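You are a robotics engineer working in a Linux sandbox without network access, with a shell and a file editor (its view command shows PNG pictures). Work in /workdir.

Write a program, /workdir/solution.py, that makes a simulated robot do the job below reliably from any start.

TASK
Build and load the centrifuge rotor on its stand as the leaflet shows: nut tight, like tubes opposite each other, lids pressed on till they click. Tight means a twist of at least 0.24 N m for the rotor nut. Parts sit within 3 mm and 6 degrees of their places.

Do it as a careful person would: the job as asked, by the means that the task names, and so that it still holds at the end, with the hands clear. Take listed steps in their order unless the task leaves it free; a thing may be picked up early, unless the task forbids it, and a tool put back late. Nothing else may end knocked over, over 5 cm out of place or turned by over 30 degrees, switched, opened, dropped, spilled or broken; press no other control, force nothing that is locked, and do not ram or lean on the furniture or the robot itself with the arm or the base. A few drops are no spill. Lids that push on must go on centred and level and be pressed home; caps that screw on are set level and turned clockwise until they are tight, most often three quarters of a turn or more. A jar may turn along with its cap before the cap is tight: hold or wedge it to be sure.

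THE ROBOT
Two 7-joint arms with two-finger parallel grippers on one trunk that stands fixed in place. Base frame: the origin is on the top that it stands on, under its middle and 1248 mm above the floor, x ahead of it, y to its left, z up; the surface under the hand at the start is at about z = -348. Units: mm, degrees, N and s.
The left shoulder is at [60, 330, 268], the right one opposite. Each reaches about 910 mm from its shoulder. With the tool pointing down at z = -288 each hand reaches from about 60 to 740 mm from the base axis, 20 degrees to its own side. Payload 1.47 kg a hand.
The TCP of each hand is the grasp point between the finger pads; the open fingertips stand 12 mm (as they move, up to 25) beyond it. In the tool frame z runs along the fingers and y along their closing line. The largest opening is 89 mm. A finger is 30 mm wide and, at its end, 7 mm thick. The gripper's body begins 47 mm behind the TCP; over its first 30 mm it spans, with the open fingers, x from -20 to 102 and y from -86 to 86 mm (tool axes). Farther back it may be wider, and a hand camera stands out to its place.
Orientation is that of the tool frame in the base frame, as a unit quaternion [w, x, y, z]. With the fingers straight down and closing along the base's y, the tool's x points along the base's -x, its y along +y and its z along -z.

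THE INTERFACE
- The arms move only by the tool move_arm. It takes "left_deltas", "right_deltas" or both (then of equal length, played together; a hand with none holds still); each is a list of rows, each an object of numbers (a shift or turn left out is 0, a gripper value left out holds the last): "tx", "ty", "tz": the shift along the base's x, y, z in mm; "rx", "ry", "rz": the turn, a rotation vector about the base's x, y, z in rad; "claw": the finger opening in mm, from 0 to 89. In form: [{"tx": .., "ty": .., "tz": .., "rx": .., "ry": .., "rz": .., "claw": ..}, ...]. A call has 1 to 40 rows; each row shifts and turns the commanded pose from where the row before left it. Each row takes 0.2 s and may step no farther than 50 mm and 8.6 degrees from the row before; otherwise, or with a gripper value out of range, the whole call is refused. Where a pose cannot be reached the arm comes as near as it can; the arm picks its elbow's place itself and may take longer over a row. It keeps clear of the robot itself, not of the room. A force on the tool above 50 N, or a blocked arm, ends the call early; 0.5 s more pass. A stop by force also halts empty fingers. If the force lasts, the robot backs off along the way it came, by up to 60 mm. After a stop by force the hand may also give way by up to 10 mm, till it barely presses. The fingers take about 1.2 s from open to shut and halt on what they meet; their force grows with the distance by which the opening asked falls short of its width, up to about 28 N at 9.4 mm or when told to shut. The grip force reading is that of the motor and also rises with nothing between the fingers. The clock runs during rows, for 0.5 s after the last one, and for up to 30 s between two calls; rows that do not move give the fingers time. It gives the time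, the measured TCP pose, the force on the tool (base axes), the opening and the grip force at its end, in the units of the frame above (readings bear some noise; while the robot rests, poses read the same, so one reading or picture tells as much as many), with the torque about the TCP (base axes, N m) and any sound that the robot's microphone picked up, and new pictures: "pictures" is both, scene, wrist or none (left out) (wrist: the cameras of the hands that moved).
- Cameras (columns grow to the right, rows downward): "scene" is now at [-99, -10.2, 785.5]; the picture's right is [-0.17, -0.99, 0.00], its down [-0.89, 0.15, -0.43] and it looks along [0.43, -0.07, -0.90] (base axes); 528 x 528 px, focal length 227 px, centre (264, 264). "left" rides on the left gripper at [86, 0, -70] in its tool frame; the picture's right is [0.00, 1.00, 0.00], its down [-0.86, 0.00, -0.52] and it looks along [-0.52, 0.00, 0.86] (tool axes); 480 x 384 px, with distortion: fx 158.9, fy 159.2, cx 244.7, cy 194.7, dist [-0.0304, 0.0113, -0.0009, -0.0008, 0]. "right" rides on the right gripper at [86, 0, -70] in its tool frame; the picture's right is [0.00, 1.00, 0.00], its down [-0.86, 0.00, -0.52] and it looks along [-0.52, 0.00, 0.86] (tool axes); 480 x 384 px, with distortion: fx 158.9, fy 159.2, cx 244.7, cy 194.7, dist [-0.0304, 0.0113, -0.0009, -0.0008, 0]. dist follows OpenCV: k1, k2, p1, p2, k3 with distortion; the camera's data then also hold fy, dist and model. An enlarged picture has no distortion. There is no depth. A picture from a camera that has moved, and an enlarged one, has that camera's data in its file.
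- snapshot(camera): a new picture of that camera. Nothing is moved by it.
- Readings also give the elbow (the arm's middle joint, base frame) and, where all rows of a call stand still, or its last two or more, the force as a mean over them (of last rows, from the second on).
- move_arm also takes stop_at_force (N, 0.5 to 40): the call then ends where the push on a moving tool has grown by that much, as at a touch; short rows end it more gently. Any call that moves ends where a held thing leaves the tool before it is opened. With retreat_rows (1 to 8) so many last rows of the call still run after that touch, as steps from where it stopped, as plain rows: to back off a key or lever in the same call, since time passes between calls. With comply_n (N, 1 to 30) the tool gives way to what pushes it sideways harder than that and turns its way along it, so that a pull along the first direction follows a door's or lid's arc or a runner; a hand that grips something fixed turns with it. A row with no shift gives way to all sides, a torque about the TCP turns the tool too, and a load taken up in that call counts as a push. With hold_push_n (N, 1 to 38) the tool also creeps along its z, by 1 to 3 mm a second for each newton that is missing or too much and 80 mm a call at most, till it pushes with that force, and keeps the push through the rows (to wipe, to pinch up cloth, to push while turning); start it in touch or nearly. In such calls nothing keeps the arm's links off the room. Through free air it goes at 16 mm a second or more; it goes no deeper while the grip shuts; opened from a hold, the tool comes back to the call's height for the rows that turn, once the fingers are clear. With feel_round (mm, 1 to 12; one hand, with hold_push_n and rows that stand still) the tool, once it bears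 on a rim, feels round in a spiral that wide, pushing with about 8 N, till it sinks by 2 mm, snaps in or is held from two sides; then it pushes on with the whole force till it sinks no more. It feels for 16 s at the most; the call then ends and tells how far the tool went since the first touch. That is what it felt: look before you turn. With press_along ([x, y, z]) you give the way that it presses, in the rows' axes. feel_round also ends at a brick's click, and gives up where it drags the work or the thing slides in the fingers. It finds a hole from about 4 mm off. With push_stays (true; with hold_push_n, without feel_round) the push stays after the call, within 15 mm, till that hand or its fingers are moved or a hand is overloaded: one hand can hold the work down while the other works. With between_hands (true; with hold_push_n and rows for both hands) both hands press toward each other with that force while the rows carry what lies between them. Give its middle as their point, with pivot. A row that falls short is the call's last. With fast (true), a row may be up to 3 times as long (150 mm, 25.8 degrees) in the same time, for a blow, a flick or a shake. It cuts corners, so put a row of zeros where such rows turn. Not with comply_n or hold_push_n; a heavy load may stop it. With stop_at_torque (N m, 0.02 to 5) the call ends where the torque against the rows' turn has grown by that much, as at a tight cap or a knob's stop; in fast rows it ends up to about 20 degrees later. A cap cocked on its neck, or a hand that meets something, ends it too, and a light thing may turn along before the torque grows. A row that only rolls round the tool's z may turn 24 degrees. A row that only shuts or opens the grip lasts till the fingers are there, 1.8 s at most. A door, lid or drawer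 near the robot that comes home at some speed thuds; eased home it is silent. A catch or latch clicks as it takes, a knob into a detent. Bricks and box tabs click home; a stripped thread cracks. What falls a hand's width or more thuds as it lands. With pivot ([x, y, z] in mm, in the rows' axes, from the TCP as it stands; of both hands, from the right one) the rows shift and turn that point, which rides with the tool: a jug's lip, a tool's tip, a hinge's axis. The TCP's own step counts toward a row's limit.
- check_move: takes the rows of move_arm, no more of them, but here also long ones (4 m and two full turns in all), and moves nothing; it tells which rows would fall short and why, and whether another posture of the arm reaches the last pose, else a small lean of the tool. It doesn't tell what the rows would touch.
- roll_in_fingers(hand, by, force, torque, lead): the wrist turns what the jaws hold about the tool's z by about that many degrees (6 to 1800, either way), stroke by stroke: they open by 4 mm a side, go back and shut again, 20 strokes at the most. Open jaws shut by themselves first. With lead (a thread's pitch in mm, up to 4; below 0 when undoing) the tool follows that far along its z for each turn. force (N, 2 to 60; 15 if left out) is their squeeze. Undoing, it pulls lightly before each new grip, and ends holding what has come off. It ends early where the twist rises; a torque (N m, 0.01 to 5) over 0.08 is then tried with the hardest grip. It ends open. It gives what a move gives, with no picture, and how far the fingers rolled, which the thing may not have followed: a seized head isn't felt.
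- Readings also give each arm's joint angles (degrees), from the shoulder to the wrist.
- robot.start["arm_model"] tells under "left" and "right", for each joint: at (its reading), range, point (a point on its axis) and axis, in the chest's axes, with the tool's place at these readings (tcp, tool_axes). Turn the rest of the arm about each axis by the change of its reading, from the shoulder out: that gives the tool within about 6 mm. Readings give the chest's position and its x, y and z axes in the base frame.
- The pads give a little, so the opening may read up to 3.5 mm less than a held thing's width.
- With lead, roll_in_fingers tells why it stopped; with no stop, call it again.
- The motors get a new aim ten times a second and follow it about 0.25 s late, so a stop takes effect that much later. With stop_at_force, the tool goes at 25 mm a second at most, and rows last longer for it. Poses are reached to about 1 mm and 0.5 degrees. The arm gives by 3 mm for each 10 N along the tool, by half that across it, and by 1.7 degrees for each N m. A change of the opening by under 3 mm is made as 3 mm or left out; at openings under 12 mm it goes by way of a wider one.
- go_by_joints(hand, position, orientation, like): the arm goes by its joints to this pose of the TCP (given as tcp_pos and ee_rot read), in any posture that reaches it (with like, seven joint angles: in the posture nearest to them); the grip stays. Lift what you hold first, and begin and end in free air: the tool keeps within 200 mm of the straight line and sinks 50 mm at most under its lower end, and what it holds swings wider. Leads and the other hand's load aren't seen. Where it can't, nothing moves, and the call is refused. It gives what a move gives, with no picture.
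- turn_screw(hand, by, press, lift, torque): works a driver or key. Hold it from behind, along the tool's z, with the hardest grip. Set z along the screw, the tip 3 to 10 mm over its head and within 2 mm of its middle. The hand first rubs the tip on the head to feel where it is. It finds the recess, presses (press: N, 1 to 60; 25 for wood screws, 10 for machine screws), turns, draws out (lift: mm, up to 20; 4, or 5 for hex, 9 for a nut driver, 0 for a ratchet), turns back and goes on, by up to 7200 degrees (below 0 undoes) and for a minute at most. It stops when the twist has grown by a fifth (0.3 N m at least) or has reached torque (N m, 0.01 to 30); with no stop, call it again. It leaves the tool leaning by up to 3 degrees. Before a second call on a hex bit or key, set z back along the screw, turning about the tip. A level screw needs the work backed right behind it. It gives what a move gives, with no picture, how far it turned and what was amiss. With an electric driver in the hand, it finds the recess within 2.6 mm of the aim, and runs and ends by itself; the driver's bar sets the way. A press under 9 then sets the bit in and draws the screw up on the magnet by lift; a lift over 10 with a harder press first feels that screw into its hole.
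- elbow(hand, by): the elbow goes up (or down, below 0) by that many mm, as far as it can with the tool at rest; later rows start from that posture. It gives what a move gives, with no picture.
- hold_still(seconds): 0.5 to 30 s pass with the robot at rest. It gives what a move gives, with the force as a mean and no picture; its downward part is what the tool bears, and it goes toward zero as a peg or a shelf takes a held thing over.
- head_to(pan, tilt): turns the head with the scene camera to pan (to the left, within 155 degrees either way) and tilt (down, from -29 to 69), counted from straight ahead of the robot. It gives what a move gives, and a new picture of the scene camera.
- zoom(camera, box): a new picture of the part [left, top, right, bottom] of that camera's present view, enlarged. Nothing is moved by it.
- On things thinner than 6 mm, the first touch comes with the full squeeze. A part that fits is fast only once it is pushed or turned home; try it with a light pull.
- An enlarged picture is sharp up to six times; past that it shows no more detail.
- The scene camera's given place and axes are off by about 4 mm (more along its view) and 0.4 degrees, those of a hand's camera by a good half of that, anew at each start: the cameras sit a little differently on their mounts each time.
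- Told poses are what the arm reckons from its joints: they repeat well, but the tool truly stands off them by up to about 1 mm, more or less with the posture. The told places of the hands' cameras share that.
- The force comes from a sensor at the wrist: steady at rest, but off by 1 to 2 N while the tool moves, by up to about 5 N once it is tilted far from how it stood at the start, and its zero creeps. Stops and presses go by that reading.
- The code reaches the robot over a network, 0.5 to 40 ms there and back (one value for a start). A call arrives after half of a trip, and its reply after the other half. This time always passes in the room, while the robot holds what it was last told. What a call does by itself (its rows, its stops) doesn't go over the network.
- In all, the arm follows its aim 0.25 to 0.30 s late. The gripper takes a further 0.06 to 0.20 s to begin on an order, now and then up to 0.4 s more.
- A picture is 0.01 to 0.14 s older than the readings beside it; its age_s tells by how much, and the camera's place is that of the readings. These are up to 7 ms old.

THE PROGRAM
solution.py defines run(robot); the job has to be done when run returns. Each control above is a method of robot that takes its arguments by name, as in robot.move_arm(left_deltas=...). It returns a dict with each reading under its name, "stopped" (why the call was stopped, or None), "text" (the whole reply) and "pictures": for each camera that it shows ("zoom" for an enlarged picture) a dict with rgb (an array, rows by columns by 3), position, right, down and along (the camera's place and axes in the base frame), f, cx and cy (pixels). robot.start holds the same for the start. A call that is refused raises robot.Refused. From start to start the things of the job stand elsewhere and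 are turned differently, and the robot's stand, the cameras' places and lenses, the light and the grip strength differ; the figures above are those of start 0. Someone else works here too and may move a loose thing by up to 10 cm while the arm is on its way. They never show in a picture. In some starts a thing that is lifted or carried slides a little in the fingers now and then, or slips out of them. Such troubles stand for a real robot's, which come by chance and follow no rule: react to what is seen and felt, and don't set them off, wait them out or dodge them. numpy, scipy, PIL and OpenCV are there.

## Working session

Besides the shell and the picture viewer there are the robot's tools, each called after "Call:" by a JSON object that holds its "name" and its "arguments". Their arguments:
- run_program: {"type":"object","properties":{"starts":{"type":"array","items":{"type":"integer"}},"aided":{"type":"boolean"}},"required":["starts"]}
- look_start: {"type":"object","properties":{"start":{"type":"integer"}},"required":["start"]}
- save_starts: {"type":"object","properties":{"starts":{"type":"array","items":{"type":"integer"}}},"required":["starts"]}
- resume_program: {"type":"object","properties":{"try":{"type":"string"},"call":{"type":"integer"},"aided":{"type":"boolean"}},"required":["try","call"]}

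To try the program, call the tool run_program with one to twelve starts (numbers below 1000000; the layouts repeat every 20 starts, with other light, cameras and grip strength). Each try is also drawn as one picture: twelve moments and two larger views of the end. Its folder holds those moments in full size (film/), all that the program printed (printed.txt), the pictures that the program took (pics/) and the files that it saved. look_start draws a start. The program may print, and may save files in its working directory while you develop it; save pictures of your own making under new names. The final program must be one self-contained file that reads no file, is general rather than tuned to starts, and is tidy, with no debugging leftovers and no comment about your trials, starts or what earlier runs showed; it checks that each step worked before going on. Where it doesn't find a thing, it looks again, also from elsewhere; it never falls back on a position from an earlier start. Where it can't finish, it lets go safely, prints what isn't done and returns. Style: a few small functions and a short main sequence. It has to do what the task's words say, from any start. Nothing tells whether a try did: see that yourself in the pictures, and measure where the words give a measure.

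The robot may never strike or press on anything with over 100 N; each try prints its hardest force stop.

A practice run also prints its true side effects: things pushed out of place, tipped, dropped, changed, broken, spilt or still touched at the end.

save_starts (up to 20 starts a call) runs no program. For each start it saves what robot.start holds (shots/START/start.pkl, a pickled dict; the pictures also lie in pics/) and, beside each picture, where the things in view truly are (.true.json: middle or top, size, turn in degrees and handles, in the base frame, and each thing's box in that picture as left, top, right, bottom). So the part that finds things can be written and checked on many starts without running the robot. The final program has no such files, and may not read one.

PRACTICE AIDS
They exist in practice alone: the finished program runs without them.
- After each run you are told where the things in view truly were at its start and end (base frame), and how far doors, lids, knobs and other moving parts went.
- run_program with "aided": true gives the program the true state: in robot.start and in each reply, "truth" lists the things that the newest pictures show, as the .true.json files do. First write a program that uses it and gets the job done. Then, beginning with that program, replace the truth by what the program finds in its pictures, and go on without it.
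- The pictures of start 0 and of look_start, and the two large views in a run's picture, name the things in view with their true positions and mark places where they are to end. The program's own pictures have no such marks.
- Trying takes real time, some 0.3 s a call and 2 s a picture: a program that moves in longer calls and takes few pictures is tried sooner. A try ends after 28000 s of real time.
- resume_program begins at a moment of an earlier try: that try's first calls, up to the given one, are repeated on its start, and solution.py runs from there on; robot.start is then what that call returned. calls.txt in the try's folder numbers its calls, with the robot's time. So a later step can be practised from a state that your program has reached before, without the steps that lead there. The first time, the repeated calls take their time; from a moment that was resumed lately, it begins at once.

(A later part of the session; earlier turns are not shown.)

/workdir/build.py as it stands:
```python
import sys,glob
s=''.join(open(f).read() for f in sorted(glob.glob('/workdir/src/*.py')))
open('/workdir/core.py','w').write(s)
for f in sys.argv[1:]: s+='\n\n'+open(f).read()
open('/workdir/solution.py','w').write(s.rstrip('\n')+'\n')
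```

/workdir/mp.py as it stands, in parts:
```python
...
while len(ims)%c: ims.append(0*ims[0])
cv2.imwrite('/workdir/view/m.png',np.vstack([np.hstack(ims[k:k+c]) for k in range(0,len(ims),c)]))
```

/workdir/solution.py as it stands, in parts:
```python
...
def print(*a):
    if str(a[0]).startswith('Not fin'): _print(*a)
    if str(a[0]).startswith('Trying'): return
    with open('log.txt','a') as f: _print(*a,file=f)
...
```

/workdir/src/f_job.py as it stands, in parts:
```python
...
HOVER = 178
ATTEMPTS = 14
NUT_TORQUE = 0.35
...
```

```bash
cd /workdir; f(){ awk -v a=$2 -v b=$3 '$1>=a && $1<=b {printf "%s %s %s %s", $1,$2,$3,$4; for(i=13;i<=NF;i++) printf " %s",$i; print ""}' runs/$1/state.txt; }; f 037_start308 541 545; echo; f 037_start308 583 586; echo; f 036_start308 538 548; echo; f 037_start308 642 647;  echo; f 036_start308 578 583; cat t_slips.py | head -40
```

```text
541 move_arm approach 997.2 [215.5, -258.5, -315.9] 55.8 0.0 [0.2, 0.5, 0.7]
542 move_arm fetch 998.8 [214.3, -258.2, -315.5] 39.4 27.5 [0.1, 0.6, 1.5]
543 move_arm fetch 1001.0 [214.7, -258.3, -245.6] 39.4 26.9 [0.0, 0.9, -0.3]
544 go_by_joints put_down 1003.3 [216.3, -258.4, -189.0] 3.1 1.8 [0.0, 0.8, 1.0]
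545 go_by_joints 1004.7 [381.9, -258.5, -136.6] 0.0 22.4 [0.0, 0.7, 1.0]

583 move_arm approach 1060.8 [225.4, -258.7, -317.0] 55.8 0.0 [-0.2, 1.1, 1.2]
584 move_arm fetch 1062.4 [225.5, -258.7, -317.0] 39.1 27.4 [-0.5, 1.2, 1.5]
585 move_arm fetch 1064.2 [225.0, -259.7, -257.4] 28.9 0.0 [-0.3, 1.0, 0.9]
586 move_arm 1067.8 [381.9, -259.8, -184.9] 0.0 20.1 [-0.5, 1.0, 0.8]

538 move_arm approach 1000.1 [180.3, -200.9, -316.1] 55.8 0.0 [0.6, 0.3, 2.2]
539 move_arm fetch 1001.7 [179.9, -200.8, -316.1] 39.4 27.8 [-0.2, 0.8, 1.7]
540 move_arm fetch 1003.9 [179.5, -201.0, -245.7] 39.4 26.8 [-0.2, 0.7, -0.5]
541 go_by_joints put_down 1005.9 [179.5, -201.0, -185.7] 39.4 28.2 [0.0, 0.8, -0.1]
542 go_by_joints put_down 1007.4 [224.1, -200.9, -136.9] 39.4 28.3 [0.2, 0.8, -0.1]
543 go_by_joints put_down 1008.8 [267.8, -200.7, -87.0] 39.4 28.1 [0.3, 0.9, -0.1]
544 go_by_joints put_down 1009.8 [311.5, -200.7, -38.8] 39.4 27.8 [0.0, 0.9, -0.1]
545 go_by_joints put_down 1011.7 [462.3, -165.7, -17.6] 39.4 28.0 [-0.3, 1.0, 0.2]
546 go_by_joints put_down 1013.0 [513.0, -218.9, 13.9] 39.4 27.5 [-0.3, 0.8, -0.3]
547 go_by_joints put_down 1014.4 [517.7, -283.9, 36.9] 0.0 5.2 [-0.1, 0.7, 0.9]
548 go_by_joints 1016.3 [382.0, -266.4, -0.3] 0.0 23.3 [-0.2, 0.8, 1.0]

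642 move_arm approach 1149.7 [211.7, -320.7, -316.1] 55.8 0.0 [-0.6, 1.3, 0.9]
643 move_arm fetch 1151.3 [211.9, -320.8, -315.4] 38.4 26.8 [-0.5, 1.5, 1.2]
644 move_arm fetch 1153.5 [211.4, -321.2, -245.2] 38.4 27.0 [-0.2, 1.2, 0.1]
645 go_by_joints put_down 1155.5 [211.5, -321.5, -184.9] 38.4 27.1 [-0.1, 1.6, 0.2]
646 go_by_joints put_down 1156.5 [244.5, -321.0, -136.2] 38.4 27.2 [0.3, 1.3, 0.1]
647 go_by_joints put_down 1157.7 [278.4, -320.9, -87.7] 38.4 27.2 [0.1, 1.3, 0.1]

578 move_arm approach 1059.1 [551.3, -193.7, -316.9] 56.1 0.1 [0.1, 0.9, 1.0]
579 move_arm fetch 1061.2 [551.2, -193.7, -317.0] 38.8 26.7 [0.0, 0.8, 1.4]
580 move_arm fetch 1063.4 [551.2, -194.2, -246.4] 38.8 26.8 [-0.3, 1.1, 0.2]
581 go_by_joints put_down 1065.1 [550.9, -194.1, -184.7] 38.8 26.7 [-0.2, 0.9, 0.7]
582 go_by_joints put_down 1066.9 [550.9, -193.9, -113.1] 38.8 26.5 [-0.3, 1.2, 0.3]
583 go_by_joints put_down 1067.9 [550.9, -194.4, -39.1] 38.8 26.8 [0.0, 1.5, 0.5]
import glob,re,numpy as np,pickle,sys
for d in sorted(glob.glob('runs/01[4-8]_*')+glob.glob('runs/02[479]_*')+glob.glob('runs/03*_*')):
    try: t=open(d+'/log.txt').read(); L=open(d+'/state.txt').read().split('\n')
    except Exception: continue
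    S={int(l.split()[0]):l for l in L if l}
    for m in re.finditer(r'#(\d+) +(\w+):.*\((left|right) hand\): the held thing left.*\n#\d+ !! the ([a-z ]+) slipped',t):
        n=int(m[1]); k=0 if m[3]=='left' else 2
        def st(i):
            v=re.findall(r'\[(.*?)\]',S[i]); w=re.findall(r'\] ([-\d.]+) ([-\d.]+) \[',S[i])
            return (float(S[i].split('[')[0].split()[-1]),np.array(v[k].split(','),float),w[k//2],S[i].split()[1],S[i].split()[2]) if len(v)==4 else None
        g=n
        while not (st(g) and st(g)[4]=='fetch' and st(g-1) and st(g-1)[4]=='approach') and g>n-40: g-=1
        a,b=st(g),st(n)
        if a: print(d[5:],n,m[4],m[2],'calls after grip',n-g,'dt %.1f'%(b[0]-a[0]),'moved',(b[1]-a[1]).round(),'grip',a[2],'then',b[2])
```

```bash
cd /workdir; export OMP_NUM_THREADS=1 OPENBLAS_NUM_THREADS=1; sed -i 's/^ATTEMPTS = 14/ATTEMPTS = 18/' src/f_job.py; python3 build.py; cp solution.py final_v3.py; md5sum solution.py; awk 'length>120' solution.py | wc -l; python3 -m pyflakes solution.py 2>/dev/null; python3 -c "import solution"; grep -n 'open(\|pickle\|truth' solution.py; diff final_v2.py solution.py
```

```text
5d71e13eecfe53944ee0382550ebe562  solution.py
0
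579:    def in_the_open(self, part):
1057:        return [spot for spot in spots if not self.on_rotor(spot) and self.room.in_the_open(spot)]
1103:        return self.room.in_the_open(part) and not any(view.covers(other, part) for other in self.known(*KIT))
161c161,162
<                      colour="blue", paint=[(17, 96), (20, 70), (20, 20)], width=40, hold=86.5, waist=68, bore=8.7)
---
>                      colour="blue", paint=[(17, 96), (20, 70), (20, 20), (14, 0)],
>                      width=40, hold=86.5, waist=68, bore=8.7)
163c164,165
<                      colour="yellow", paint=[(18, 96), (20, 70), (20, 20)], width=40, hold=86.5, waist=68, bore=14.7)
---
>                      colour="yellow", paint=[(18, 96), (20, 70), (20, 20), (14, 0)],
>                      width=40, hold=86.5, waist=68, bore=14.7)
1128c1130,1131
<             if (min(ratings) if self.on_rotor(suspect) else np.mean(ratings)) > LIKELY:
---
>             evidence = sum(fit.evidence for fit in fits)
>             if evidence > 25 and (min(ratings) if self.on_rotor(suspect) else np.mean(ratings)) > LIKELY:
1130c1133
<                 trials.append(Part(shape, best.pose, best.rating, trust * sum(fit.evidence for fit in fits)))
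---
>                 trials.append(Part(shape, best.pose, best.rating, trust * evidence))
1207c1210
<     poses, dislike = [], []
---
>     poses, dislike, off_axis = [], [], 0 if lying else max(22 - shape.radius, 0)
1209c1212
<         tool = at(pointing_down(yaw, lean), apply(part.pose, height * Z)) @ shift(z=11 - reach)
---
>         tool = at(pointing_down(yaw, lean), apply(part.pose, height * Z)) @ shift(off_axis, 0, 11 - reach)
1227a1231,1236
> def wedged(place, part):
>     """Whether a lying part is to be slid clear, which is tried each time that two grips on it have failed."""
>     tries = sum(np.linalg.norm(tool[:3, 3] - part.middle()) < 60 for _, tool in place.tried)
>     return part.tilt() == 90 and tries % 3 == 2
> 
> 
1231a1241,1242
>     if wedged(place, part):
>         tools, opening = shift(z=part.shape.radius) @ tools, part.shape.width / 2
1252c1263
<     """Brings the open hand over the part, looking twice on the way, and returns the part as last seen."""
---
>     """Lowers the hand on the part, looking twice on the way. Returns the part as last seen and what way is left."""
1272,1274c1283,1294
<     if arm.lower(tool) > 4:
<         raise Setback(f"something is in the way of the fingers at the {shape.name}")
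<     return seen
---
>     return seen, arm.lower(tool)
> 
> 
> def slide_out(place, arm, part):
>     """With the fingertips pressed on a lying part, slides it to where there is more room."""
>     ends = np.array([apply(at(turn(Z, yaw), part.middle()), 70 * X) for yaw in range(0, 360, 30)])
>     room = place.room.gaps(ends[:, None], 0, place.obstacles(but=[part]) + place.furnishings() + place.room.columns)
>     liking = room.min(0).clip(max=70) - np.linalg.norm(ends - place.stand[:3, 3], axis=1) / 10
>     way = shift(*(ends[liking.argmax()] - part.middle()))
>     arm.move(way @ arm.pose, step=5, hold_push_n=8, press_along=[0, 0, -1])
>     arm.glide(shift(z=45) @ arm.pose, step=10)
>     part.pose = way @ part.pose
1291c1311
<     shape = part.shape
---
>     shape, sliding = part.shape, wedged(place, part)
1293a1314
>     place.tried.append((arm, part.pose @ grip))
1297,1299c1318,1323
<     place.tried.append((arm, part.pose @ grip))
<     place.use(arm).claw(shape.width + 16)
<     arm.source = approach(place, arm, part, grip)
---
>     place.use(arm).claw(shape.width / 2 if sliding else shape.width + 16)
>     arm.source, short = approach(place, arm, part, grip)
>     if sliding and short < 2 * shape.radius:
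>         slide_out(place, arm, arm.source)
>     if sliding or short > 4:
>         raise Setback(f"the fingers didn't get round the {shape.name}")
1377c1401
< ATTEMPTS = 14
---
> ATTEMPTS = 18
```

Call:
{"name": "run_program", "arguments": {"starts": [400,401,402,403,404,405,406,407,408,409,410,411]}}

```text
start 400: the program ran to its end; ended at 1273 s after 801 calls; force stops 0; side effects: none; picture: runs/038_start400/film.png
truly, at the start (base frame, mm): rotor stand middle [415.0, -56.0, -284.0], turned 84.0 degrees; rotor yoke middle [387.0, -281.0, -334.0], turned 97.0 degrees; rotor bucket middle [459.0, -458.0, -304.0], turned -177.0 degrees; wide bore adapter middle [453.0, 238.0, -300.0], turned -165.0 degrees; wide culture tube middle [256.0, 280.0, -290.0], turned -38.0 degrees; rotor bucket middle [340.0, -445.0, -304.0], turned 60.0 degrees; slim bore adapter middle [351.0, 75.0, -300.0], turned 170.0 degrees; slim culture tube middle [376.0, 355.0, -283.0], turned 90.0 degrees; rotor bucket middle [588.0, -275.0, -304.0], turned 78.0 degrees; wide bore adapter middle [376.0, 146.0, -300.0], turned -7.0 degrees; wide culture tube middle [567.0, 405.0, -290.0], turned 161.0 degrees; rotor bucket middle [241.0, -471.0, -304.0], turned -164.0 degrees; slim bore adapter middle [364.0, 282.0, -300.0], turned -20.0 degrees; slim culture tube middle [264.0, 355.0, -283.0], turned 90.0 degrees; rotor nut middle [621.0, -382.0, -338.0], turned -141.0 degrees; bucket lid middle [566.0, 48.0, -321.0], turned -149.0 degrees
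truly, at the end (base frame, mm): rotor stand middle [414.0, -57.0, -284.0], turned 84.0 degrees; rotor yoke middle [414.0, -57.0, -250.0], turned 173.0 degrees; rotor bucket middle [343.0, -48.0, -274.0], turned -7.0 degrees; wide bore adapter middle [485.0, -66.0, -266.0], turned 172.0 degrees; wide culture tube middle [485.0, -66.0, -252.0], turned -49.0 degrees; rotor bucket middle [406.0, -128.0, -274.0], turned 83.0 degrees; slim bore adapter middle [424.0, 13.0, -266.0], turned 146.0 degrees; slim culture tube middle [424.0, 13.0, -250.0], turned 38.0 degrees; rotor bucket middle [424.0, 14.0, -274.0], turned 83.0 degrees; wide bore adapter middle [344.0, -48.0, -266.0], turned -31.0 degrees; wide culture tube middle [344.0, -48.0, -252.0], turned 78.0 degrees; rotor bucket middle [485.0, -66.0, -274.0], turned -7.0 degrees; slim bore adapter middle [407.0, -128.0, -266.0], turned -93.0 degrees; slim culture tube middle [407.0, -127.0, -250.0], turned -52.0 degrees; rotor nut middle [414.0, -57.0, -226.0], turned -123.0 degrees; bucket lid middle [343.0, -48.0, -209.0], turned -172.0 degrees
Trying again: the bucket slipped out of the fingers.

start 401: the program ran to its end; ended at 1248 s after 808 calls; force stops 0; side effects: none; picture: runs/038_start401/film.png
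truly, at the start (base frame, mm): rotor stand middle [186.0, -1.0, 64.0], turned -83.0 degrees; rotor yoke middle [257.0, 210.0, 14.0], turned -90.0 degrees; wide bore adapter middle [237.0, -336.0, 48.0], turned -176.0 degrees; wide culture tube middle [217.0, -488.0, 58.0], turned 121.0 degrees; rotor bucket middle [111.0, 225.0, 44.0], turned -119.0 degrees; slim bore adapter middle [122.0, -228.0, 48.0], turned 61.0 degrees; slim culture tube middle [274.0, -405.0, 65.0], turned -90.0 degrees; rotor bucket middle [370.0, 365.0, 44.0], turned 170.0 degrees; wide bore adapter middle [365.0, -329.0, 48.0], turned 27.0 degrees; wide culture tube middle [297.0, -492.0, 58.0], turned 29.0 degrees; rotor bucket middle [247.0, 407.0, 44.0], turned 5.0 degrees; slim bore adapter middle [457.0, -285.0, 48.0], turned -53.0 degrees; slim culture tube middle [386.0, -405.0, 65.0], turned -90.0 degrees; rotor nut middle [349.0, 480.0, 10.0], turned -111.0 degrees; bucket lid middle [138.0, -149.0, 27.0], turned -75.0 degrees; bucket lid middle [208.0, -243.0, 27.0], turned 111.0 degrees
truly, at the end (base frame, mm): rotor stand middle [186.0, -1.0, 64.0], turned -83.0 degrees; rotor yoke middle [186.0, -1.0, 98.0], turned -83.0 degrees; rotor bucket middle [176.0, 70.0, 74.0], turned 97.0 degrees; wide bore adapter middle [195.0, -72.0, 82.0], turned -109.0 degrees; wide culture tube middle [195.0, -73.0, 97.0], turned 173.0 degrees; rotor bucket middle [196.0, -73.0, 74.0], turned -83.0 degrees; slim bore adapter middle [257.0, 6.0, 82.0], turned 84.0 degrees; slim culture tube middle [114.0, -9.0, 99.0], turned -53.0 degrees; rotor bucket middle [257.0, 7.0, 74.0], turned -173.0 degrees; wide bore adapter middle [176.0, 70.0, 82.0], turned 170.0 degrees; wide culture tube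 middle [177.0, 69.0, 96.0], turned -172.0 degrees; rotor bucket middle [115.0, -10.0, 74.0], turned 8.0 degrees; slim bore adapter middle [114.0, -9.0, 82.0], turned 135.0 degrees; slim culture tube middle [257.0, 6.0, 98.0], turned -5.0 degrees; rotor nut middle [186.0, -1.0, 122.0], turned 114.0 degrees; bucket lid middle [176.0, 70.0, 139.0], turned -22.0 degrees

start 402: the program ran to its end; ended at 1160 s after 758 calls; force stops 0; side effects: none; picture: runs/038_start402/film.png
truly, at the start (base frame, mm): rotor stand middle [412.0, -74.0, -284.0], turned -1.0 degrees; rotor yoke middle [471.0, -303.0, -334.0], turned 99.0 degrees; rotor bucket middle [340.0, -499.0, -304.0], turned 87.0 degrees; wide bore adapter middle [440.0, 75.0, -300.0], turned 160.0 degrees; rotor bucket middle [641.0, -429.0, -304.0], turned 61.0 degrees; slim bore adapter middle [364.0, 238.0, -300.0], turned 91.0 degrees; slim culture tube middle [364.0, 344.0, -283.0], turned 84.0 degrees; rotor bucket middle [456.0, -498.0, -304.0], turned -67.0 degrees; wide bore adapter middle [281.0, 244.0, -300.0], turned 32.0 degrees; wide culture tube middle [364.0, 432.0, -290.0], turned -96.0 degrees; rotor bucket middle [230.0, -488.0, -304.0], turned 131.0 degrees; slim bore adapter middle [485.0, 171.0, -300.0], turned -66.0 degrees; slim culture tube middle [253.0, 356.0, -283.0], turned 84.0 degrees; rotor nut middle [228.0, -392.0, -338.0], turned -79.0 degrees; bucket lid middle [521.0, 81.0, -321.0], turned -34.0 degrees; bucket lid middle [585.0, 398.0, -321.0], turned 170.0 degrees
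truly, at the end (base frame, mm): rotor stand middle [412.0, -74.0, -284.0], turned -1.0 degrees; rotor yoke middle [413.0, -74.0, -250.0], turned 89.0 degrees; rotor bucket middle [415.0, -3.0, -274.0], turned 89.0 degrees; wide bore adapter middle [415.0, -3.0, -266.0], turned 158.0 degrees; wide culture tube middle [410.0, -146.0, -252.0], turned -167.0 degrees; rotor bucket middle [341.0, -74.0, -274.0], turned 179.0 degrees; slim bore adapter middle [485.0, -78.0, -266.0], turned 60.0 degrees; slim culture tube middle [484.0, -77.0, -250.0], turned 22.0 degrees; rotor bucket middle [485.0, -77.0, -274.0], turned -1.0 degrees; wide bore adapter middle [410.0, -146.0, -266.0], turned -15.0 degrees; wide culture tube middle [415.0, -3.0, -252.0], turned -171.0 degrees; rotor bucket middle [411.0, -146.0, -274.0], turned -91.0 degrees; slim bore adapter middle [341.0, -73.0, -266.0], turned -66.0 degrees; rotor nut middle [412.0, -74.0, -226.0], turned -53.0 degrees; bucket lid middle [485.0, -77.0, -210.0], turned -35.0 degrees; bucket lid middle [411.0, -146.0, -209.0], turned 94.0 degrees

start 403: the program ran to its end; ended at 1222 s after 783 calls; force stops 0; side effects: none; picture: runs/038_start403/film.png
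truly, at the start (base frame, mm): rotor stand middle [393.0, -50.0, -284.0], turned 90.0 degrees; rotor yoke middle [526.0, -256.0, -334.0], turned -12.0 degrees; rotor bucket middle [382.0, -408.0, -304.0], turned -178.0 degrees; wide bore adapter middle [590.0, 341.0, -300.0], turned 99.0 degrees; wide culture tube middle [290.0, 282.0, -290.0], turned 145.0 degrees; slim culture tube middle [376.0, 355.0, -283.0], turned 90.0 degrees; rotor bucket middle [461.0, -549.0, -304.0], turned 111.0 degrees; wide bore adapter middle [295.0, 199.0, -300.0], turned 71.0 degrees; wide culture tube middle [405.0, 77.0, -290.0], turned 59.0 degrees; rotor bucket middle [245.0, -410.0, -304.0], turned 80.0 degrees; slim bore adapter middle [574.0, 430.0, -300.0], turned 65.0 degrees; slim culture tube middle [264.0, 355.0, -283.0], turned 90.0 degrees; rotor nut middle [632.0, -400.0, -338.0], turned -53.0 degrees; bucket lid middle [570.0, 86.0, -321.0], turned -93.0 degrees; bucket lid middle [386.0, 174.0, -321.0], turned -43.0 degrees; bucket lid middle [585.0, 226.0, -321.0], turned -74.0 degrees
truly, at the end (base frame, mm): rotor stand middle [393.0, -50.0, -284.0], turned 90.0 degrees; rotor yoke middle [393.0, -50.0, -250.0], turned -1.0 degrees; rotor bucket middle [465.0, -49.0, -274.0], turned -1.0 degrees; wide bore adapter middle [396.0, 22.0, -266.0], turned 39.0 degrees; wide culture tube middle [391.0, -122.0, -252.0], turned 160.0 degrees; rotor bucket middle [392.0, -122.0, -274.0], turned -90.0 degrees; slim culture tube middle [465.0, -48.0, -249.0], turned 44.0 degrees; rotor bucket middle [321.0, -49.0, -274.0], turned 180.0 degrees; wide bore adapter middle [391.0, -122.0, -266.0], turned 72.0 degrees; wide culture tube middle [395.0, 22.0, -252.0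], turned 71.0 degrees; slim bore adapter middle [465.0, -49.0, -266.0], turned 2.0 degrees; rotor nut middle [393.0, -50.0, -226.0], turned -5.0 degrees; bucket lid middle [465.0, -49.0, -209.0], turned -109.0 degrees; bucket lid middle [396.0, 21.0, -209.0], turned -45.0 degrees; bucket lid middle [321.0, -49.0, -210.0], turned -114.0 degrees; bucket lid middle [392.0, -122.0, -209.0], turned 96.0 degrees
Trying again: the lid is not where it was.

start 404: the program ran to its end; ended at 1183 s after 756 calls; force stops 0; side effects: none; picture: runs/038_start404/film.png
truly, at the start (base frame, mm): rotor stand middle [381.0, 48.0, -284.0], turned 89.0 degrees; rotor yoke middle [388.0, -161.0, -334.0], turned 90.0 degrees; rotor bucket middle [559.0, -170.0, -304.0], turned -95.0 degrees; wide bore adapter middle [418.0, 542.0, -300.0], turned -20.0 degrees; wide culture tube middle [532.0, 285.0, -290.0], turned 177.0 degrees; rotor bucket middle [569.0, -361.0, -304.0], turned 177.0 degrees; slim bore adapter middle [530.0, 435.0, -300.0], turned 8.0 degrees; slim culture tube middle [376.0, 452.0, -283.0], turned 96.0 degrees; wide bore adapter middle [436.0, 209.0, -300.0], turned -3.0 degrees; wide culture tube middle [329.0, 343.0, -290.0], turned 121.0 degrees; rotor bucket middle [334.0, -416.0, -304.0], turned -170.0 degrees; slim culture tube middle [264.0, 439.0, -283.0], turned 96.0 degrees; rotor nut middle [354.0, -289.0, -338.0], turned 130.0 degrees; bucket lid middle [322.0, 212.0, -321.0], turned -53.0 degrees; bucket lid middle [562.0, -40.0, -321.0], turned 27.0 degrees; bucket lid middle [301.0, 540.0, -321.0], turned 110.0 degrees
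truly, at the end (base frame, mm): rotor stand middle [381.0, 48.0, -284.0], turned 89.0 degrees; rotor yoke middle [381.0, 49.0, -250.0], turned 179.0 degrees; rotor bucket middle [309.0, 49.0, -274.0], turned -1.0 degrees; wide bore adapter middle [382.0, 120.0, -266.0], turned -81.0 degrees; wide culture tube middle [379.0, -23.0, -252.0], turned 131.0 degrees; rotor bucket middle [380.0, -23.0, -274.0], turned -91.0 degrees; slim bore adapter middle [309.0, 50.0, -266.0], turned -37.0 degrees; slim culture tube middle [309.0, 50.0, -250.0], turned 35.0 degrees; rotor bucket middle [383.0, 120.0, -274.0], turned -91.0 degrees; wide bore adapter middle [379.0, -23.0, -266.0], turned -33.0 degrees; wide culture tube middle [382.0, 120.0, -252.0], turned 94.0 degrees; rotor bucket middle [453.0, 46.0, -274.0], turned -1.0 degrees; slim culture tube middle [452.0, 47.0, -249.0], turned -24.0 degrees; rotor nut middle [381.0, 48.0, -226.0], turned 153.0 degrees; bucket lid middle [309.0, 49.0, -210.0], turned -85.0 degrees; bucket lid middle [380.0, -23.0, -209.0], turned 10.0 degrees

start 405: the program ran to its end; ended at 1173 s after 743 calls; force stops 0; side effects: none; picture: runs/038_start405/film.png
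truly, at the start (base frame, mm): rotor stand middle [384.0, 34.0, -284.0], turned 90.0 degrees; rotor yoke middle [385.0, -160.0, -334.0], turned 86.0 degrees; rotor bucket middle [447.0, -427.0, -304.0], turned -41.0 degrees; wide bore adapter middle [485.0, 541.0, -300.0], turned 176.0 degrees; wide culture tube middle [294.0, 524.0, -290.0], turned -24.0 degrees; rotor bucket middle [211.0, -230.0, -304.0], turned 3.0 degrees; slim bore adapter middle [585.0, 428.0, -300.0], turned 129.0 degrees; slim culture tube middle [376.0, 455.0, -283.0], turned 90.0 degrees; rotor bucket middle [272.0, -445.0, -304.0], turned -18.0 degrees; wide bore adapter middle [356.0, 237.0, -300.0], turned -84.0 degrees; wide culture tube middle [566.0, 538.0, -290.0], turned -126.0 degrees; rotor bucket middle [319.0, -329.0, -304.0], turned -95.0 degrees; slim bore adapter middle [485.0, 365.0, -300.0], turned -5.0 degrees; slim culture tube middle [264.0, 455.0, -283.0], turned 90.0 degrees; rotor nut middle [529.0, -185.0, -338.0], turned -112.0 degrees; bucket lid middle [600.0, -79.0, -321.0], turned -86.0 degrees
truly, at the end (base frame, mm): rotor stand middle [384.0, 34.0, -284.0], turned 90.0 degrees; rotor yoke middle [385.0, 34.0, -250.0], turned 90.0 degrees; rotor bucket middle [313.0, 34.0, -274.0], turned 0.0 degrees; wide bore adapter middle [384.0, -37.0, -266.0], turned 86.0 degrees; wide culture tube middle [384.0, -37.0, -252.0], turned -143.0 degrees; rotor bucket middle [385.0, -38.0, -274.0], turned -90.0 degrees; slim bore adapter middle [313.0, 34.0, -266.0], turned 69.0 degrees; slim culture tube middle [456.0, 36.0, -249.0], turned 31.0 degrees; rotor bucket middle [384.0, 106.0, -274.0], turned 90.0 degrees; wide bore adapter middle [385.0, 106.0, -266.0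], turned -99.0 degrees; wide culture tube middle [385.0, 105.0, -252.0], turned 174.0 degrees; rotor bucket middle [456.0, 35.0, -274.0], turned 0.0 degrees; slim bore adapter middle [456.0, 35.0, -266.0], turned -49.0 degrees; slim culture tube middle [312.0, 34.0, -250.0], turned -46.0 degrees; rotor nut middle [384.0, 34.0, -226.0], turned -83.0 degrees; bucket lid middle [384.0, 106.0, -209.0], turned -40.0 degrees

start 406: the program ran to its end; ended at 1253 s after 769 calls; force stops 0; side effects: none; picture: runs/038_start406/film.png
truly, at the start (base frame, mm): rotor stand middle [514.0, 63.0, -284.0], turned 91.0 degrees; rotor yoke middle [382.0, -134.0, -334.0], turned 92.0 degrees; rotor bucket middle [607.0, -95.0, -304.0], turned 83.0 degrees; wide culture tube middle [480.0, 358.0, -290.0], turned 138.0 degrees; rotor bucket middle [388.0, -384.0, -304.0], turned 163.0 degrees; slim bore adapter middle [633.0, 408.0, -300.0], turned -170.0 degrees; slim culture tube middle [376.0, 455.0, -283.0], turned 90.0 degrees; rotor bucket middle [521.0, -309.0, -304.0], turned 119.0 degrees; wide bore adapter middle [244.0, 382.0, -300.0], turned -71.0 degrees; wide culture tube middle [507.0, 465.0, -290.0], turned 127.0 degrees; slim bore adapter middle [360.0, 162.0, -300.0], turned 48.0 degrees; slim culture tube middle [264.0, 455.0, -283.0], turned 90.0 degrees; rotor nut middle [553.0, -410.0, -338.0], turned -136.0 degrees; bucket lid middle [460.0, 266.0, -321.0], turned 165.0 degrees; bucket lid middle [669.0, 177.0, -321.0], turned -14.0 degrees; bucket lid middle [357.0, 249.0, -321.0], turned 103.0 degrees
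truly, at the end (base frame, mm): rotor stand middle [513.0, 62.0, -284.0], turned 90.0 degrees; rotor yoke middle [513.0, 62.0, -250.0], turned 90.0 degrees; rotor bucket middle [585.0, 62.0, -274.0], turned -180.0 degrees; wide bore adapter middle [516.0, -10.0, -266.0], turned -14.0 degrees; wide culture tube middle [512.0, 135.0, -252.0], turned 108.0 degrees; rotor bucket middle [513.0, 134.0, -274.0], turned 90.0 degrees; slim bore adapter middle [441.0, 61.0, -266.0], turned 149.0 degrees; slim culture tube middle [584.0, 61.0, -250.0], turned 60.0 degrees; rotor bucket middle [441.0, 62.0, -274.0], turned -180.0 degrees; wide bore adapter middle [513.0, 134.0, -266.0], turned -176.0 degrees; wide culture tube middle [516.0, -10.0, -252.0], turned 68.0 degrees; rotor bucket middle [516.0, -10.0, -274.0], turned 91.0 degrees; slim bore adapter middle [585.0, 61.0, -266.0], turned 16.0 degrees; slim culture tube middle [441.0, 61.0, -250.0], turned -30.0 degrees; rotor nut middle [513.0, 62.0, -226.0], turned -80.0 degrees; bucket lid middle [585.0, 62.0, -209.0], turned 150.0 degrees
Trying again: the bucket is turned.

start 407: the program ran to its end; ended at 1170 s after 740 calls; force stops 0; side effects: none; picture: runs/038_start407/film.png
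truly, at the start (base frame, mm): rotor stand middle [486.0, -35.0, -284.0], turned -92.0 degrees; rotor yoke middle [392.0, -280.0, -334.0], turned 90.0 degrees; rotor bucket middle [634.0, -292.0, -304.0], turned 58.0 degrees; wide bore adapter middle [354.0, 288.0, -300.0], turned -107.0 degrees; wide culture tube middle [419.0, 446.0, -290.0], turned 50.0 degrees; rotor bucket middle [547.0, -447.0, -304.0], turned -127.0 degrees; slim bore adapter middle [533.0, 308.0, -300.0], turned -126.0 degrees; slim culture tube middle [369.0, 396.0, -283.0], turned 99.0 degrees; rotor bucket middle [369.0, -430.0, -304.0], turned 45.0 degrees; wide bore adapter middle [342.0, 199.0, -300.0], turned 0.0 degrees; wide culture tube middle [617.0, 118.0, -290.0], turned -121.0 degrees; rotor bucket middle [269.0, -516.0, -304.0], turned -170.0 degrees; slim bore adapter middle [267.0, 298.0, -300.0], turned 54.0 degrees; slim culture tube middle [258.0, 378.0, -283.0], turned 99.0 degrees; rotor nut middle [556.0, -307.0, -338.0], turned 10.0 degrees; bucket lid middle [328.0, -90.0, -321.0], turned -62.0 degrees
truly, at the end (base frame, mm): rotor stand middle [486.0, -35.0, -284.0], turned -92.0 degrees; rotor yoke middle [486.0, -35.0, -250.0], turned 88.0 degrees; rotor bucket middle [485.0, -107.0, -274.0], turned 88.0 degrees; wide bore adapter middle [558.0, -39.0, -266.0], turned -140.0 degrees; wide culture tube middle [557.0, -39.0, -252.0], turned 3.0 degrees; rotor bucket middle [490.0, 37.0, -274.0], turned -93.0 degrees; slim bore adapter middle [489.0, 37.0, -266.0], turned -158.0 degrees; slim culture tube middle [489.0, 38.0, -250.0], turned 52.0 degrees; rotor bucket middle [414.0, -32.0, -274.0], turned 178.0 degrees; wide bore adapter middle [414.0,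 -32.0, -266.0], turned -18.0 degrees; wide culture tube middle [414.0, -32.0, -251.0], turned -154.0 degrees; rotor bucket middle [558.0, -38.0, -274.0], turned -2.0 degrees; slim bore adapter middle [485.0, -106.0, -266.0], turned 141.0 degrees; slim culture tube middle [485.0, -106.0, -250.0], turned -38.0 degrees; rotor nut middle [486.0, -35.0, -226.0], turned 102.0 degrees; bucket lid middle [490.0, 37.0, -209.0], turned -49.0 degrees

start 408: the program ran to its end; ended at 1333 s after 864 calls; force stops 0; side effects: none; picture: runs/038_start408/film.png
truly, at the start (base frame, mm): rotor stand middle [467.0, 49.0, -284.0], turned -3.0 degrees; rotor yoke middle [392.0, -148.0, -334.0], turned 90.0 degrees; rotor bucket middle [505.0, -293.0, -304.0], turned 88.0 degrees; wide bore adapter middle [424.0, 378.0, -300.0], turned -179.0 degrees; wide culture tube middle [417.0, 320.0, -290.0], turned -99.0 degrees; rotor bucket middle [259.0, -444.0, -304.0], turned -125.0 degrees; slim bore adapter middle [515.0, 278.0, -300.0], turned 86.0 degrees; slim culture tube middle [371.0, 464.0, -283.0], turned 89.0 degrees; rotor bucket middle [415.0, -328.0, -304.0], turned -27.0 degrees; wide bore adapter middle [356.0, 542.0, -300.0], turned -140.0 degrees; wide culture tube middle [231.0, 335.0, -290.0], turned -99.0 degrees; rotor bucket middle [315.0, -330.0, -304.0], turned 171.0 degrees; slim bore adapter middle [336.0, 217.0, -300.0], turned 166.0 degrees; slim culture tube middle [259.0, 466.0, -283.0], turned 89.0 degrees; rotor nut middle [202.0, -275.0, -338.0], turned -149.0 degrees; bucket lid middle [421.0, 233.0, -321.0], turned -3.0 degrees
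truly, at the end (base frame, mm): rotor stand middle [467.0, 49.0, -284.0], turned -3.0 degrees; rotor yoke middle [467.0, 49.0, -250.0], turned 87.0 degrees; rotor bucket middle [395.0, 54.0, -274.0], turned 177.0 degrees; wide bore adapter middle [472.0, 120.0, -266.0], turned 118.0 degrees; wide culture tube middle [464.0, -23.0, -252.0], turned -145.0 degrees; rotor bucket middle [472.0, 120.0, -274.0], turned 87.0 degrees; slim bore adapter middle [539.0, 47.0, -266.0], turned 70.0 degrees; slim culture tube middle [395.0, 54.0, -249.0], turned 13.0 degrees; rotor bucket middle [539.0, 47.0, -274.0], turned -3.0 degrees; wide bore adapter middle [464.0, -23.0, -266.0], turned 114.0 degrees; wide culture tube middle [472.0, 120.0, -252.0], turned -57.0 degrees; rotor bucket middle [465.0, -23.0, -274.0], turned 87.0 degrees; slim bore adapter middle [396.0, 54.0, -266.0], turned 118.0 degrees; slim culture tube middle [538.0, 47.0, -250.0], turned -47.0 degrees; rotor nut middle [467.0, 49.0, -226.0], turned -104.0 degrees; bucket lid middle [395.0, 54.0, -209.0], turned -20.0 degrees
Trying again: the bucket is turned.
Trying again: the bucket is turned.

start 409: the program ran to its end; ended at 1216 s after 770 calls; force stops 0; side effects: none; picture: runs/038_start409/film.png
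truly, at the start (base frame, mm): rotor stand middle [392.0, -54.0, -284.0], turned 92.0 degrees; rotor yoke middle [635.0, -190.0, -334.0], turned -74.0 degrees; rotor bucket middle [207.0, -312.0, -304.0], turned -75.0 degrees; wide bore adapter middle [365.0, 118.0, -300.0], turned 97.0 degrees; wide culture tube middle [394.0, 445.0, -290.0], turned 30.0 degrees; rotor bucket middle [365.0, -409.0, -304.0], turned -161.0 degrees; slim bore adapter middle [225.0, 427.0, -300.0], turned -170.0 degrees; slim culture tube middle [368.0, 351.0, -283.0], turned 85.0 degrees; wide bore adapter middle [434.0, 225.0, -300.0], turned -20.0 degrees; wide culture tube middle [312.0, 355.0, -285.0], turned 85.0 degrees; rotor bucket middle [449.0, -361.0, -304.0], turned 21.0 degrees; slim culture tube middle [257.0, 360.0, -283.0], turned 85.0 degrees; rotor nut middle [306.0, -553.0, -338.0], turned 4.0 degrees; bucket lid middle [437.0, 95.0, -321.0], turned 93.0 degrees; bucket lid middle [629.0, 248.0, -321.0], turned 170.0 degrees; bucket lid middle [565.0, 25.0, -321.0], turned -153.0 degrees
truly, at the end (base frame, mm): rotor stand middle [391.0, -54.0, -284.0], turned 92.0 degrees; rotor yoke middle [391.0, -54.0, -250.0], turned -88.0 degrees; rotor bucket middle [394.0, -126.0, -274.0], turned -88.0 degrees; wide bore adapter middle [390.0, 17.0, -266.0], turned 85.0 degrees; wide culture tube middle [389.0, 16.0, -252.0], turned -46.0 degrees; rotor bucket middle [319.0, -57.0, -274.0], turned 1.0 degrees; slim bore adapter middle [463.0, -52.0, -266.0], turned 160.0 degrees; slim culture tube middle [463.0, -51.0, -249.0], turned 40.0 degrees; rotor bucket middle [390.0, 17.0, -274.0], turned -88.0 degrees; wide bore adapter middle [394.0, -126.0, -266.0],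 turned -64.0 degrees; wide culture tube middle [393.0, -126.0, -252.0], turned 26.0 degrees; rotor bucket middle [464.0, -52.0, -274.0], turned -178.0 degrees; rotor nut middle [391.0, -54.0, -226.0], turned 82.0 degrees; bucket lid middle [394.0, -126.0, -209.0], turned 34.0 degrees; bucket lid middle [390.0, 17.0, -209.0], turned 141.0 degrees; bucket lid middle [319.0, -57.0, -210.0], turned 177.0 degrees

start 410: the program ran to its end; ended at 1253 s after 816 calls; force stops 0; side effects: none; picture: runs/038_start410/film.png
truly, at the start (base frame, mm): rotor stand middle [390.0, -62.0, -284.0], turned 84.0 degrees; rotor yoke middle [393.0, -260.0, -334.0], turned 90.0 degrees; rotor bucket middle [305.0, -391.0, -304.0], turned -86.0 degrees; wide bore adapter middle [328.0, 189.0, -300.0], turned 74.0 degrees; wide culture tube middle [429.0, 292.0, -290.0], turned -158.0 degrees; rotor bucket middle [511.0, -539.0, -304.0], turned 136.0 degrees; slim bore adapter middle [417.0, 190.0, -300.0], turned 123.0 degrees; slim culture tube middle [376.0, 355.0, -283.0], turned 90.0 degrees; rotor bucket middle [437.0, -414.0, -304.0], turned 171.0 degrees; wide bore adapter middle [420.0, 115.0, -300.0], turned -147.0 degrees; wide culture tube middle [254.0, 277.0, -290.0], turned 93.0 degrees; slim bore adapter middle [366.0, 287.0, -300.0], turned -76.0 degrees; slim culture tube middle [264.0, 355.0, -283.0], turned 90.0 degrees; rotor nut middle [572.0, -323.0, -338.0], turned -54.0 degrees; bucket lid middle [565.0, 217.0, -321.0], turned -33.0 degrees; bucket lid middle [630.0, 8.0, -321.0], turned 2.0 degrees
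truly, at the end (base frame, mm): rotor stand middle [390.0, -62.0, -284.0], turned 84.0 degrees; rotor yoke middle [390.0, -62.0, -250.0], turned 174.0 degrees; rotor bucket middle [461.0, -71.0, -274.0], turned -6.0 degrees; wide bore adapter middle [398.0, 10.0, -266.0], turned 54.0 degrees; wide culture tube middle [382.0, -134.0, -252.0], turned 151.0 degrees; rotor bucket middle [383.0, -134.0, -274.0], turned 84.0 degrees; slim bore adapter middle [318.0, -55.0, -266.0], turned 100.0 degrees; slim culture tube middle [317.0, -55.0, -250.0], turned 23.0 degrees; rotor bucket middle [318.0, -55.0, -274.0], turned -6.0 degrees; wide bore adapter middle [382.0, -134.0, -266.0], turned -170.0 degrees; wide culture tube middle [398.0, 9.0, -252.0], turned 102.0 degrees; rotor bucket middle [398.0, 10.0, -274.0], turned 84.0 degrees; slim bore adapter middle [461.0, -71.0, -266.0], turned -128.0 degrees; slim culture tube middle [461.0, -70.0, -250.0], turned 174.0 degrees; rotor nut middle [390.0, -62.0, -226.0], turned -50.0 degrees; bucket lid middle [383.0, -134.0, -209.0], turned -55.0 degrees
Trying again: the slim adapter slipped out of the fingers.
Trying again: the lid is not where it was.

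start 411: the program ran to its end; ended at 1039 s after 593 calls; force stops 0; side effects: sr adapter2 on the floor; picture: runs/038_start411/film.png
truly, at the start (base frame, mm): rotor stand middle [389.0, -61.0, -284.0], turned 87.0 degrees; rotor yoke middle [391.0, -270.0, -334.0], turned 98.0 degrees; rotor bucket middle [598.0, -268.0, -304.0], turned -58.0 degrees; wide bore adapter middle [641.0, 367.0, -300.0], turned -117.0 degrees; wide culture tube middle [362.0, 428.0, -290.0], turned -133.0 degrees; rotor bucket middle [412.0, -433.0, -304.0], turned 120.0 degrees; slim bore adapter middle [438.0, 175.0, -300.0], turned -153.0 degrees; slim culture tube middle [376.0, 355.0, -283.0], turned 90.0 degrees; rotor bucket middle [248.0, -440.0, -304.0], turned 96.0 degrees; wide bore adapter middle [278.0, 431.0, -300.0], turned 143.0 degrees; wide culture tube middle [336.0, 123.0, -290.0], turned 177.0 degrees; rotor bucket middle [203.0, -332.0, -304.0], turned 76.0 degrees; slim bore adapter middle [575.0, 292.0, -300.0], turned -47.0 degrees; slim culture tube middle [264.0, 355.0, -283.0], turned 90.0 degrees; rotor nut middle [555.0, -515.0, -338.0], turned 155.0 degrees; bucket lid middle [552.0, -52.0, -321.0], turned -148.0 degrees
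truly, at the end (base frame, mm): rotor stand middle [389.0, -61.0, -284.0], turned 87.0 degrees; rotor yoke middle [389.0, -62.0, -250.0], turned 176.0 degrees; rotor bucket middle [317.0, -57.0, -274.0], turned -4.0 degrees; wide bore adapter middle [382.0, -133.0, -266.0], turned 179.0 degrees; wide culture tube middle [432.0, 405.0, -332.0], turned -83.0 degrees; rotor bucket middle [461.0, -66.0, -274.0], turned 176.0 degrees; slim bore adapter middle [317.0, -56.0, -266.0], turned -145.0 degrees; slim culture tube middle [376.0, 355.0, -283.0], turned 90.0 degrees; rotor bucket middle [383.0, -134.0, -274.0], turned 86.0 degrees; wide culture tube middle [336.0, 123.0, -290.0], turned 177.0 degrees; rotor bucket middle [393.0, 10.0, -274.0], turned 86.0 degrees; slim bore adapter middle [460.0, -66.0, -266.0], turned -93.0 degrees; slim culture tube middle [264.0, 355.0, -283.0], turned 90.0 degrees; rotor nut middle [389.0, -61.0, -226.0], turned -168.0 degrees; bucket lid middle [552.0, -52.0, -321.0], turned -148.0 degrees; bucket lid middle [325.0, 232.0, -321.0], turned 70.0 degrees
Trying again: the wide adapter slipped out of the fingers.
Not finished: no wide adapter is to be seen. Still to be put on the rotor: wide adapter, slim tube, slim tube, wide tube, wide tube, lid, lid, lid, lid.
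```

```bash
cd /workdir; md5sum solution.py; cat endpics.py; python3 - <<'E'
import cv2,glob,numpy as np
ims=[]
for d in sorted(glob.glob('/workdir/runs/038_*')):
    f=sorted(glob.glob(d+'/film/*'))[-1]; i=cv2.imread(f)
    c=cv2.resize(i[90:330,160:460],None,fx=1.6,fy=1.6,interpolation=cv2.INTER_CUBIC); c=(255*(c/255)**0.65).astype(np.uint8)
    cv2.putText(c,d[-3:],(4,18),0,.6,(0,255,255),2); ims.append(c)
print(i.shape)
cv2.imwrite('/workdir/view/m.png',np.vstack([np.hstack(ims[k:k+4]) for k in range(0,12,4)]))
E
```

```text
5d71e13eecfe53944ee0382550ebe562  solution.py
import sys,glob,cv2,numpy as np
ims=[]
for d in sorted(glob.glob(f'runs/{sys.argv[1]}_*')):
    f=sorted(glob.glob(d+'/pics/*_zoom.png'),key=lambda f:int(f.split('/')[-1].split('_')[0]))
    im=cv2.imread(f[int(sys.argv[2])]); im=(255*(im/255.)**0.7).astype(np.uint8); im=cv2.resize(im,(400,320),interpolation=cv2.INTER_AREA)
    cv2.putText(im,d.split('start')[1],(4,16),0,.6,(0,255,255),2); ims.append(im)
ims+=[0*ims[0]]*(-len(ims)%4)
cv2.imwrite('view/m.png',np.vstack([np.hstack(ims[i:i+4]) for i in range(0,len(ims),4)]))
(400, 640, 3)
```

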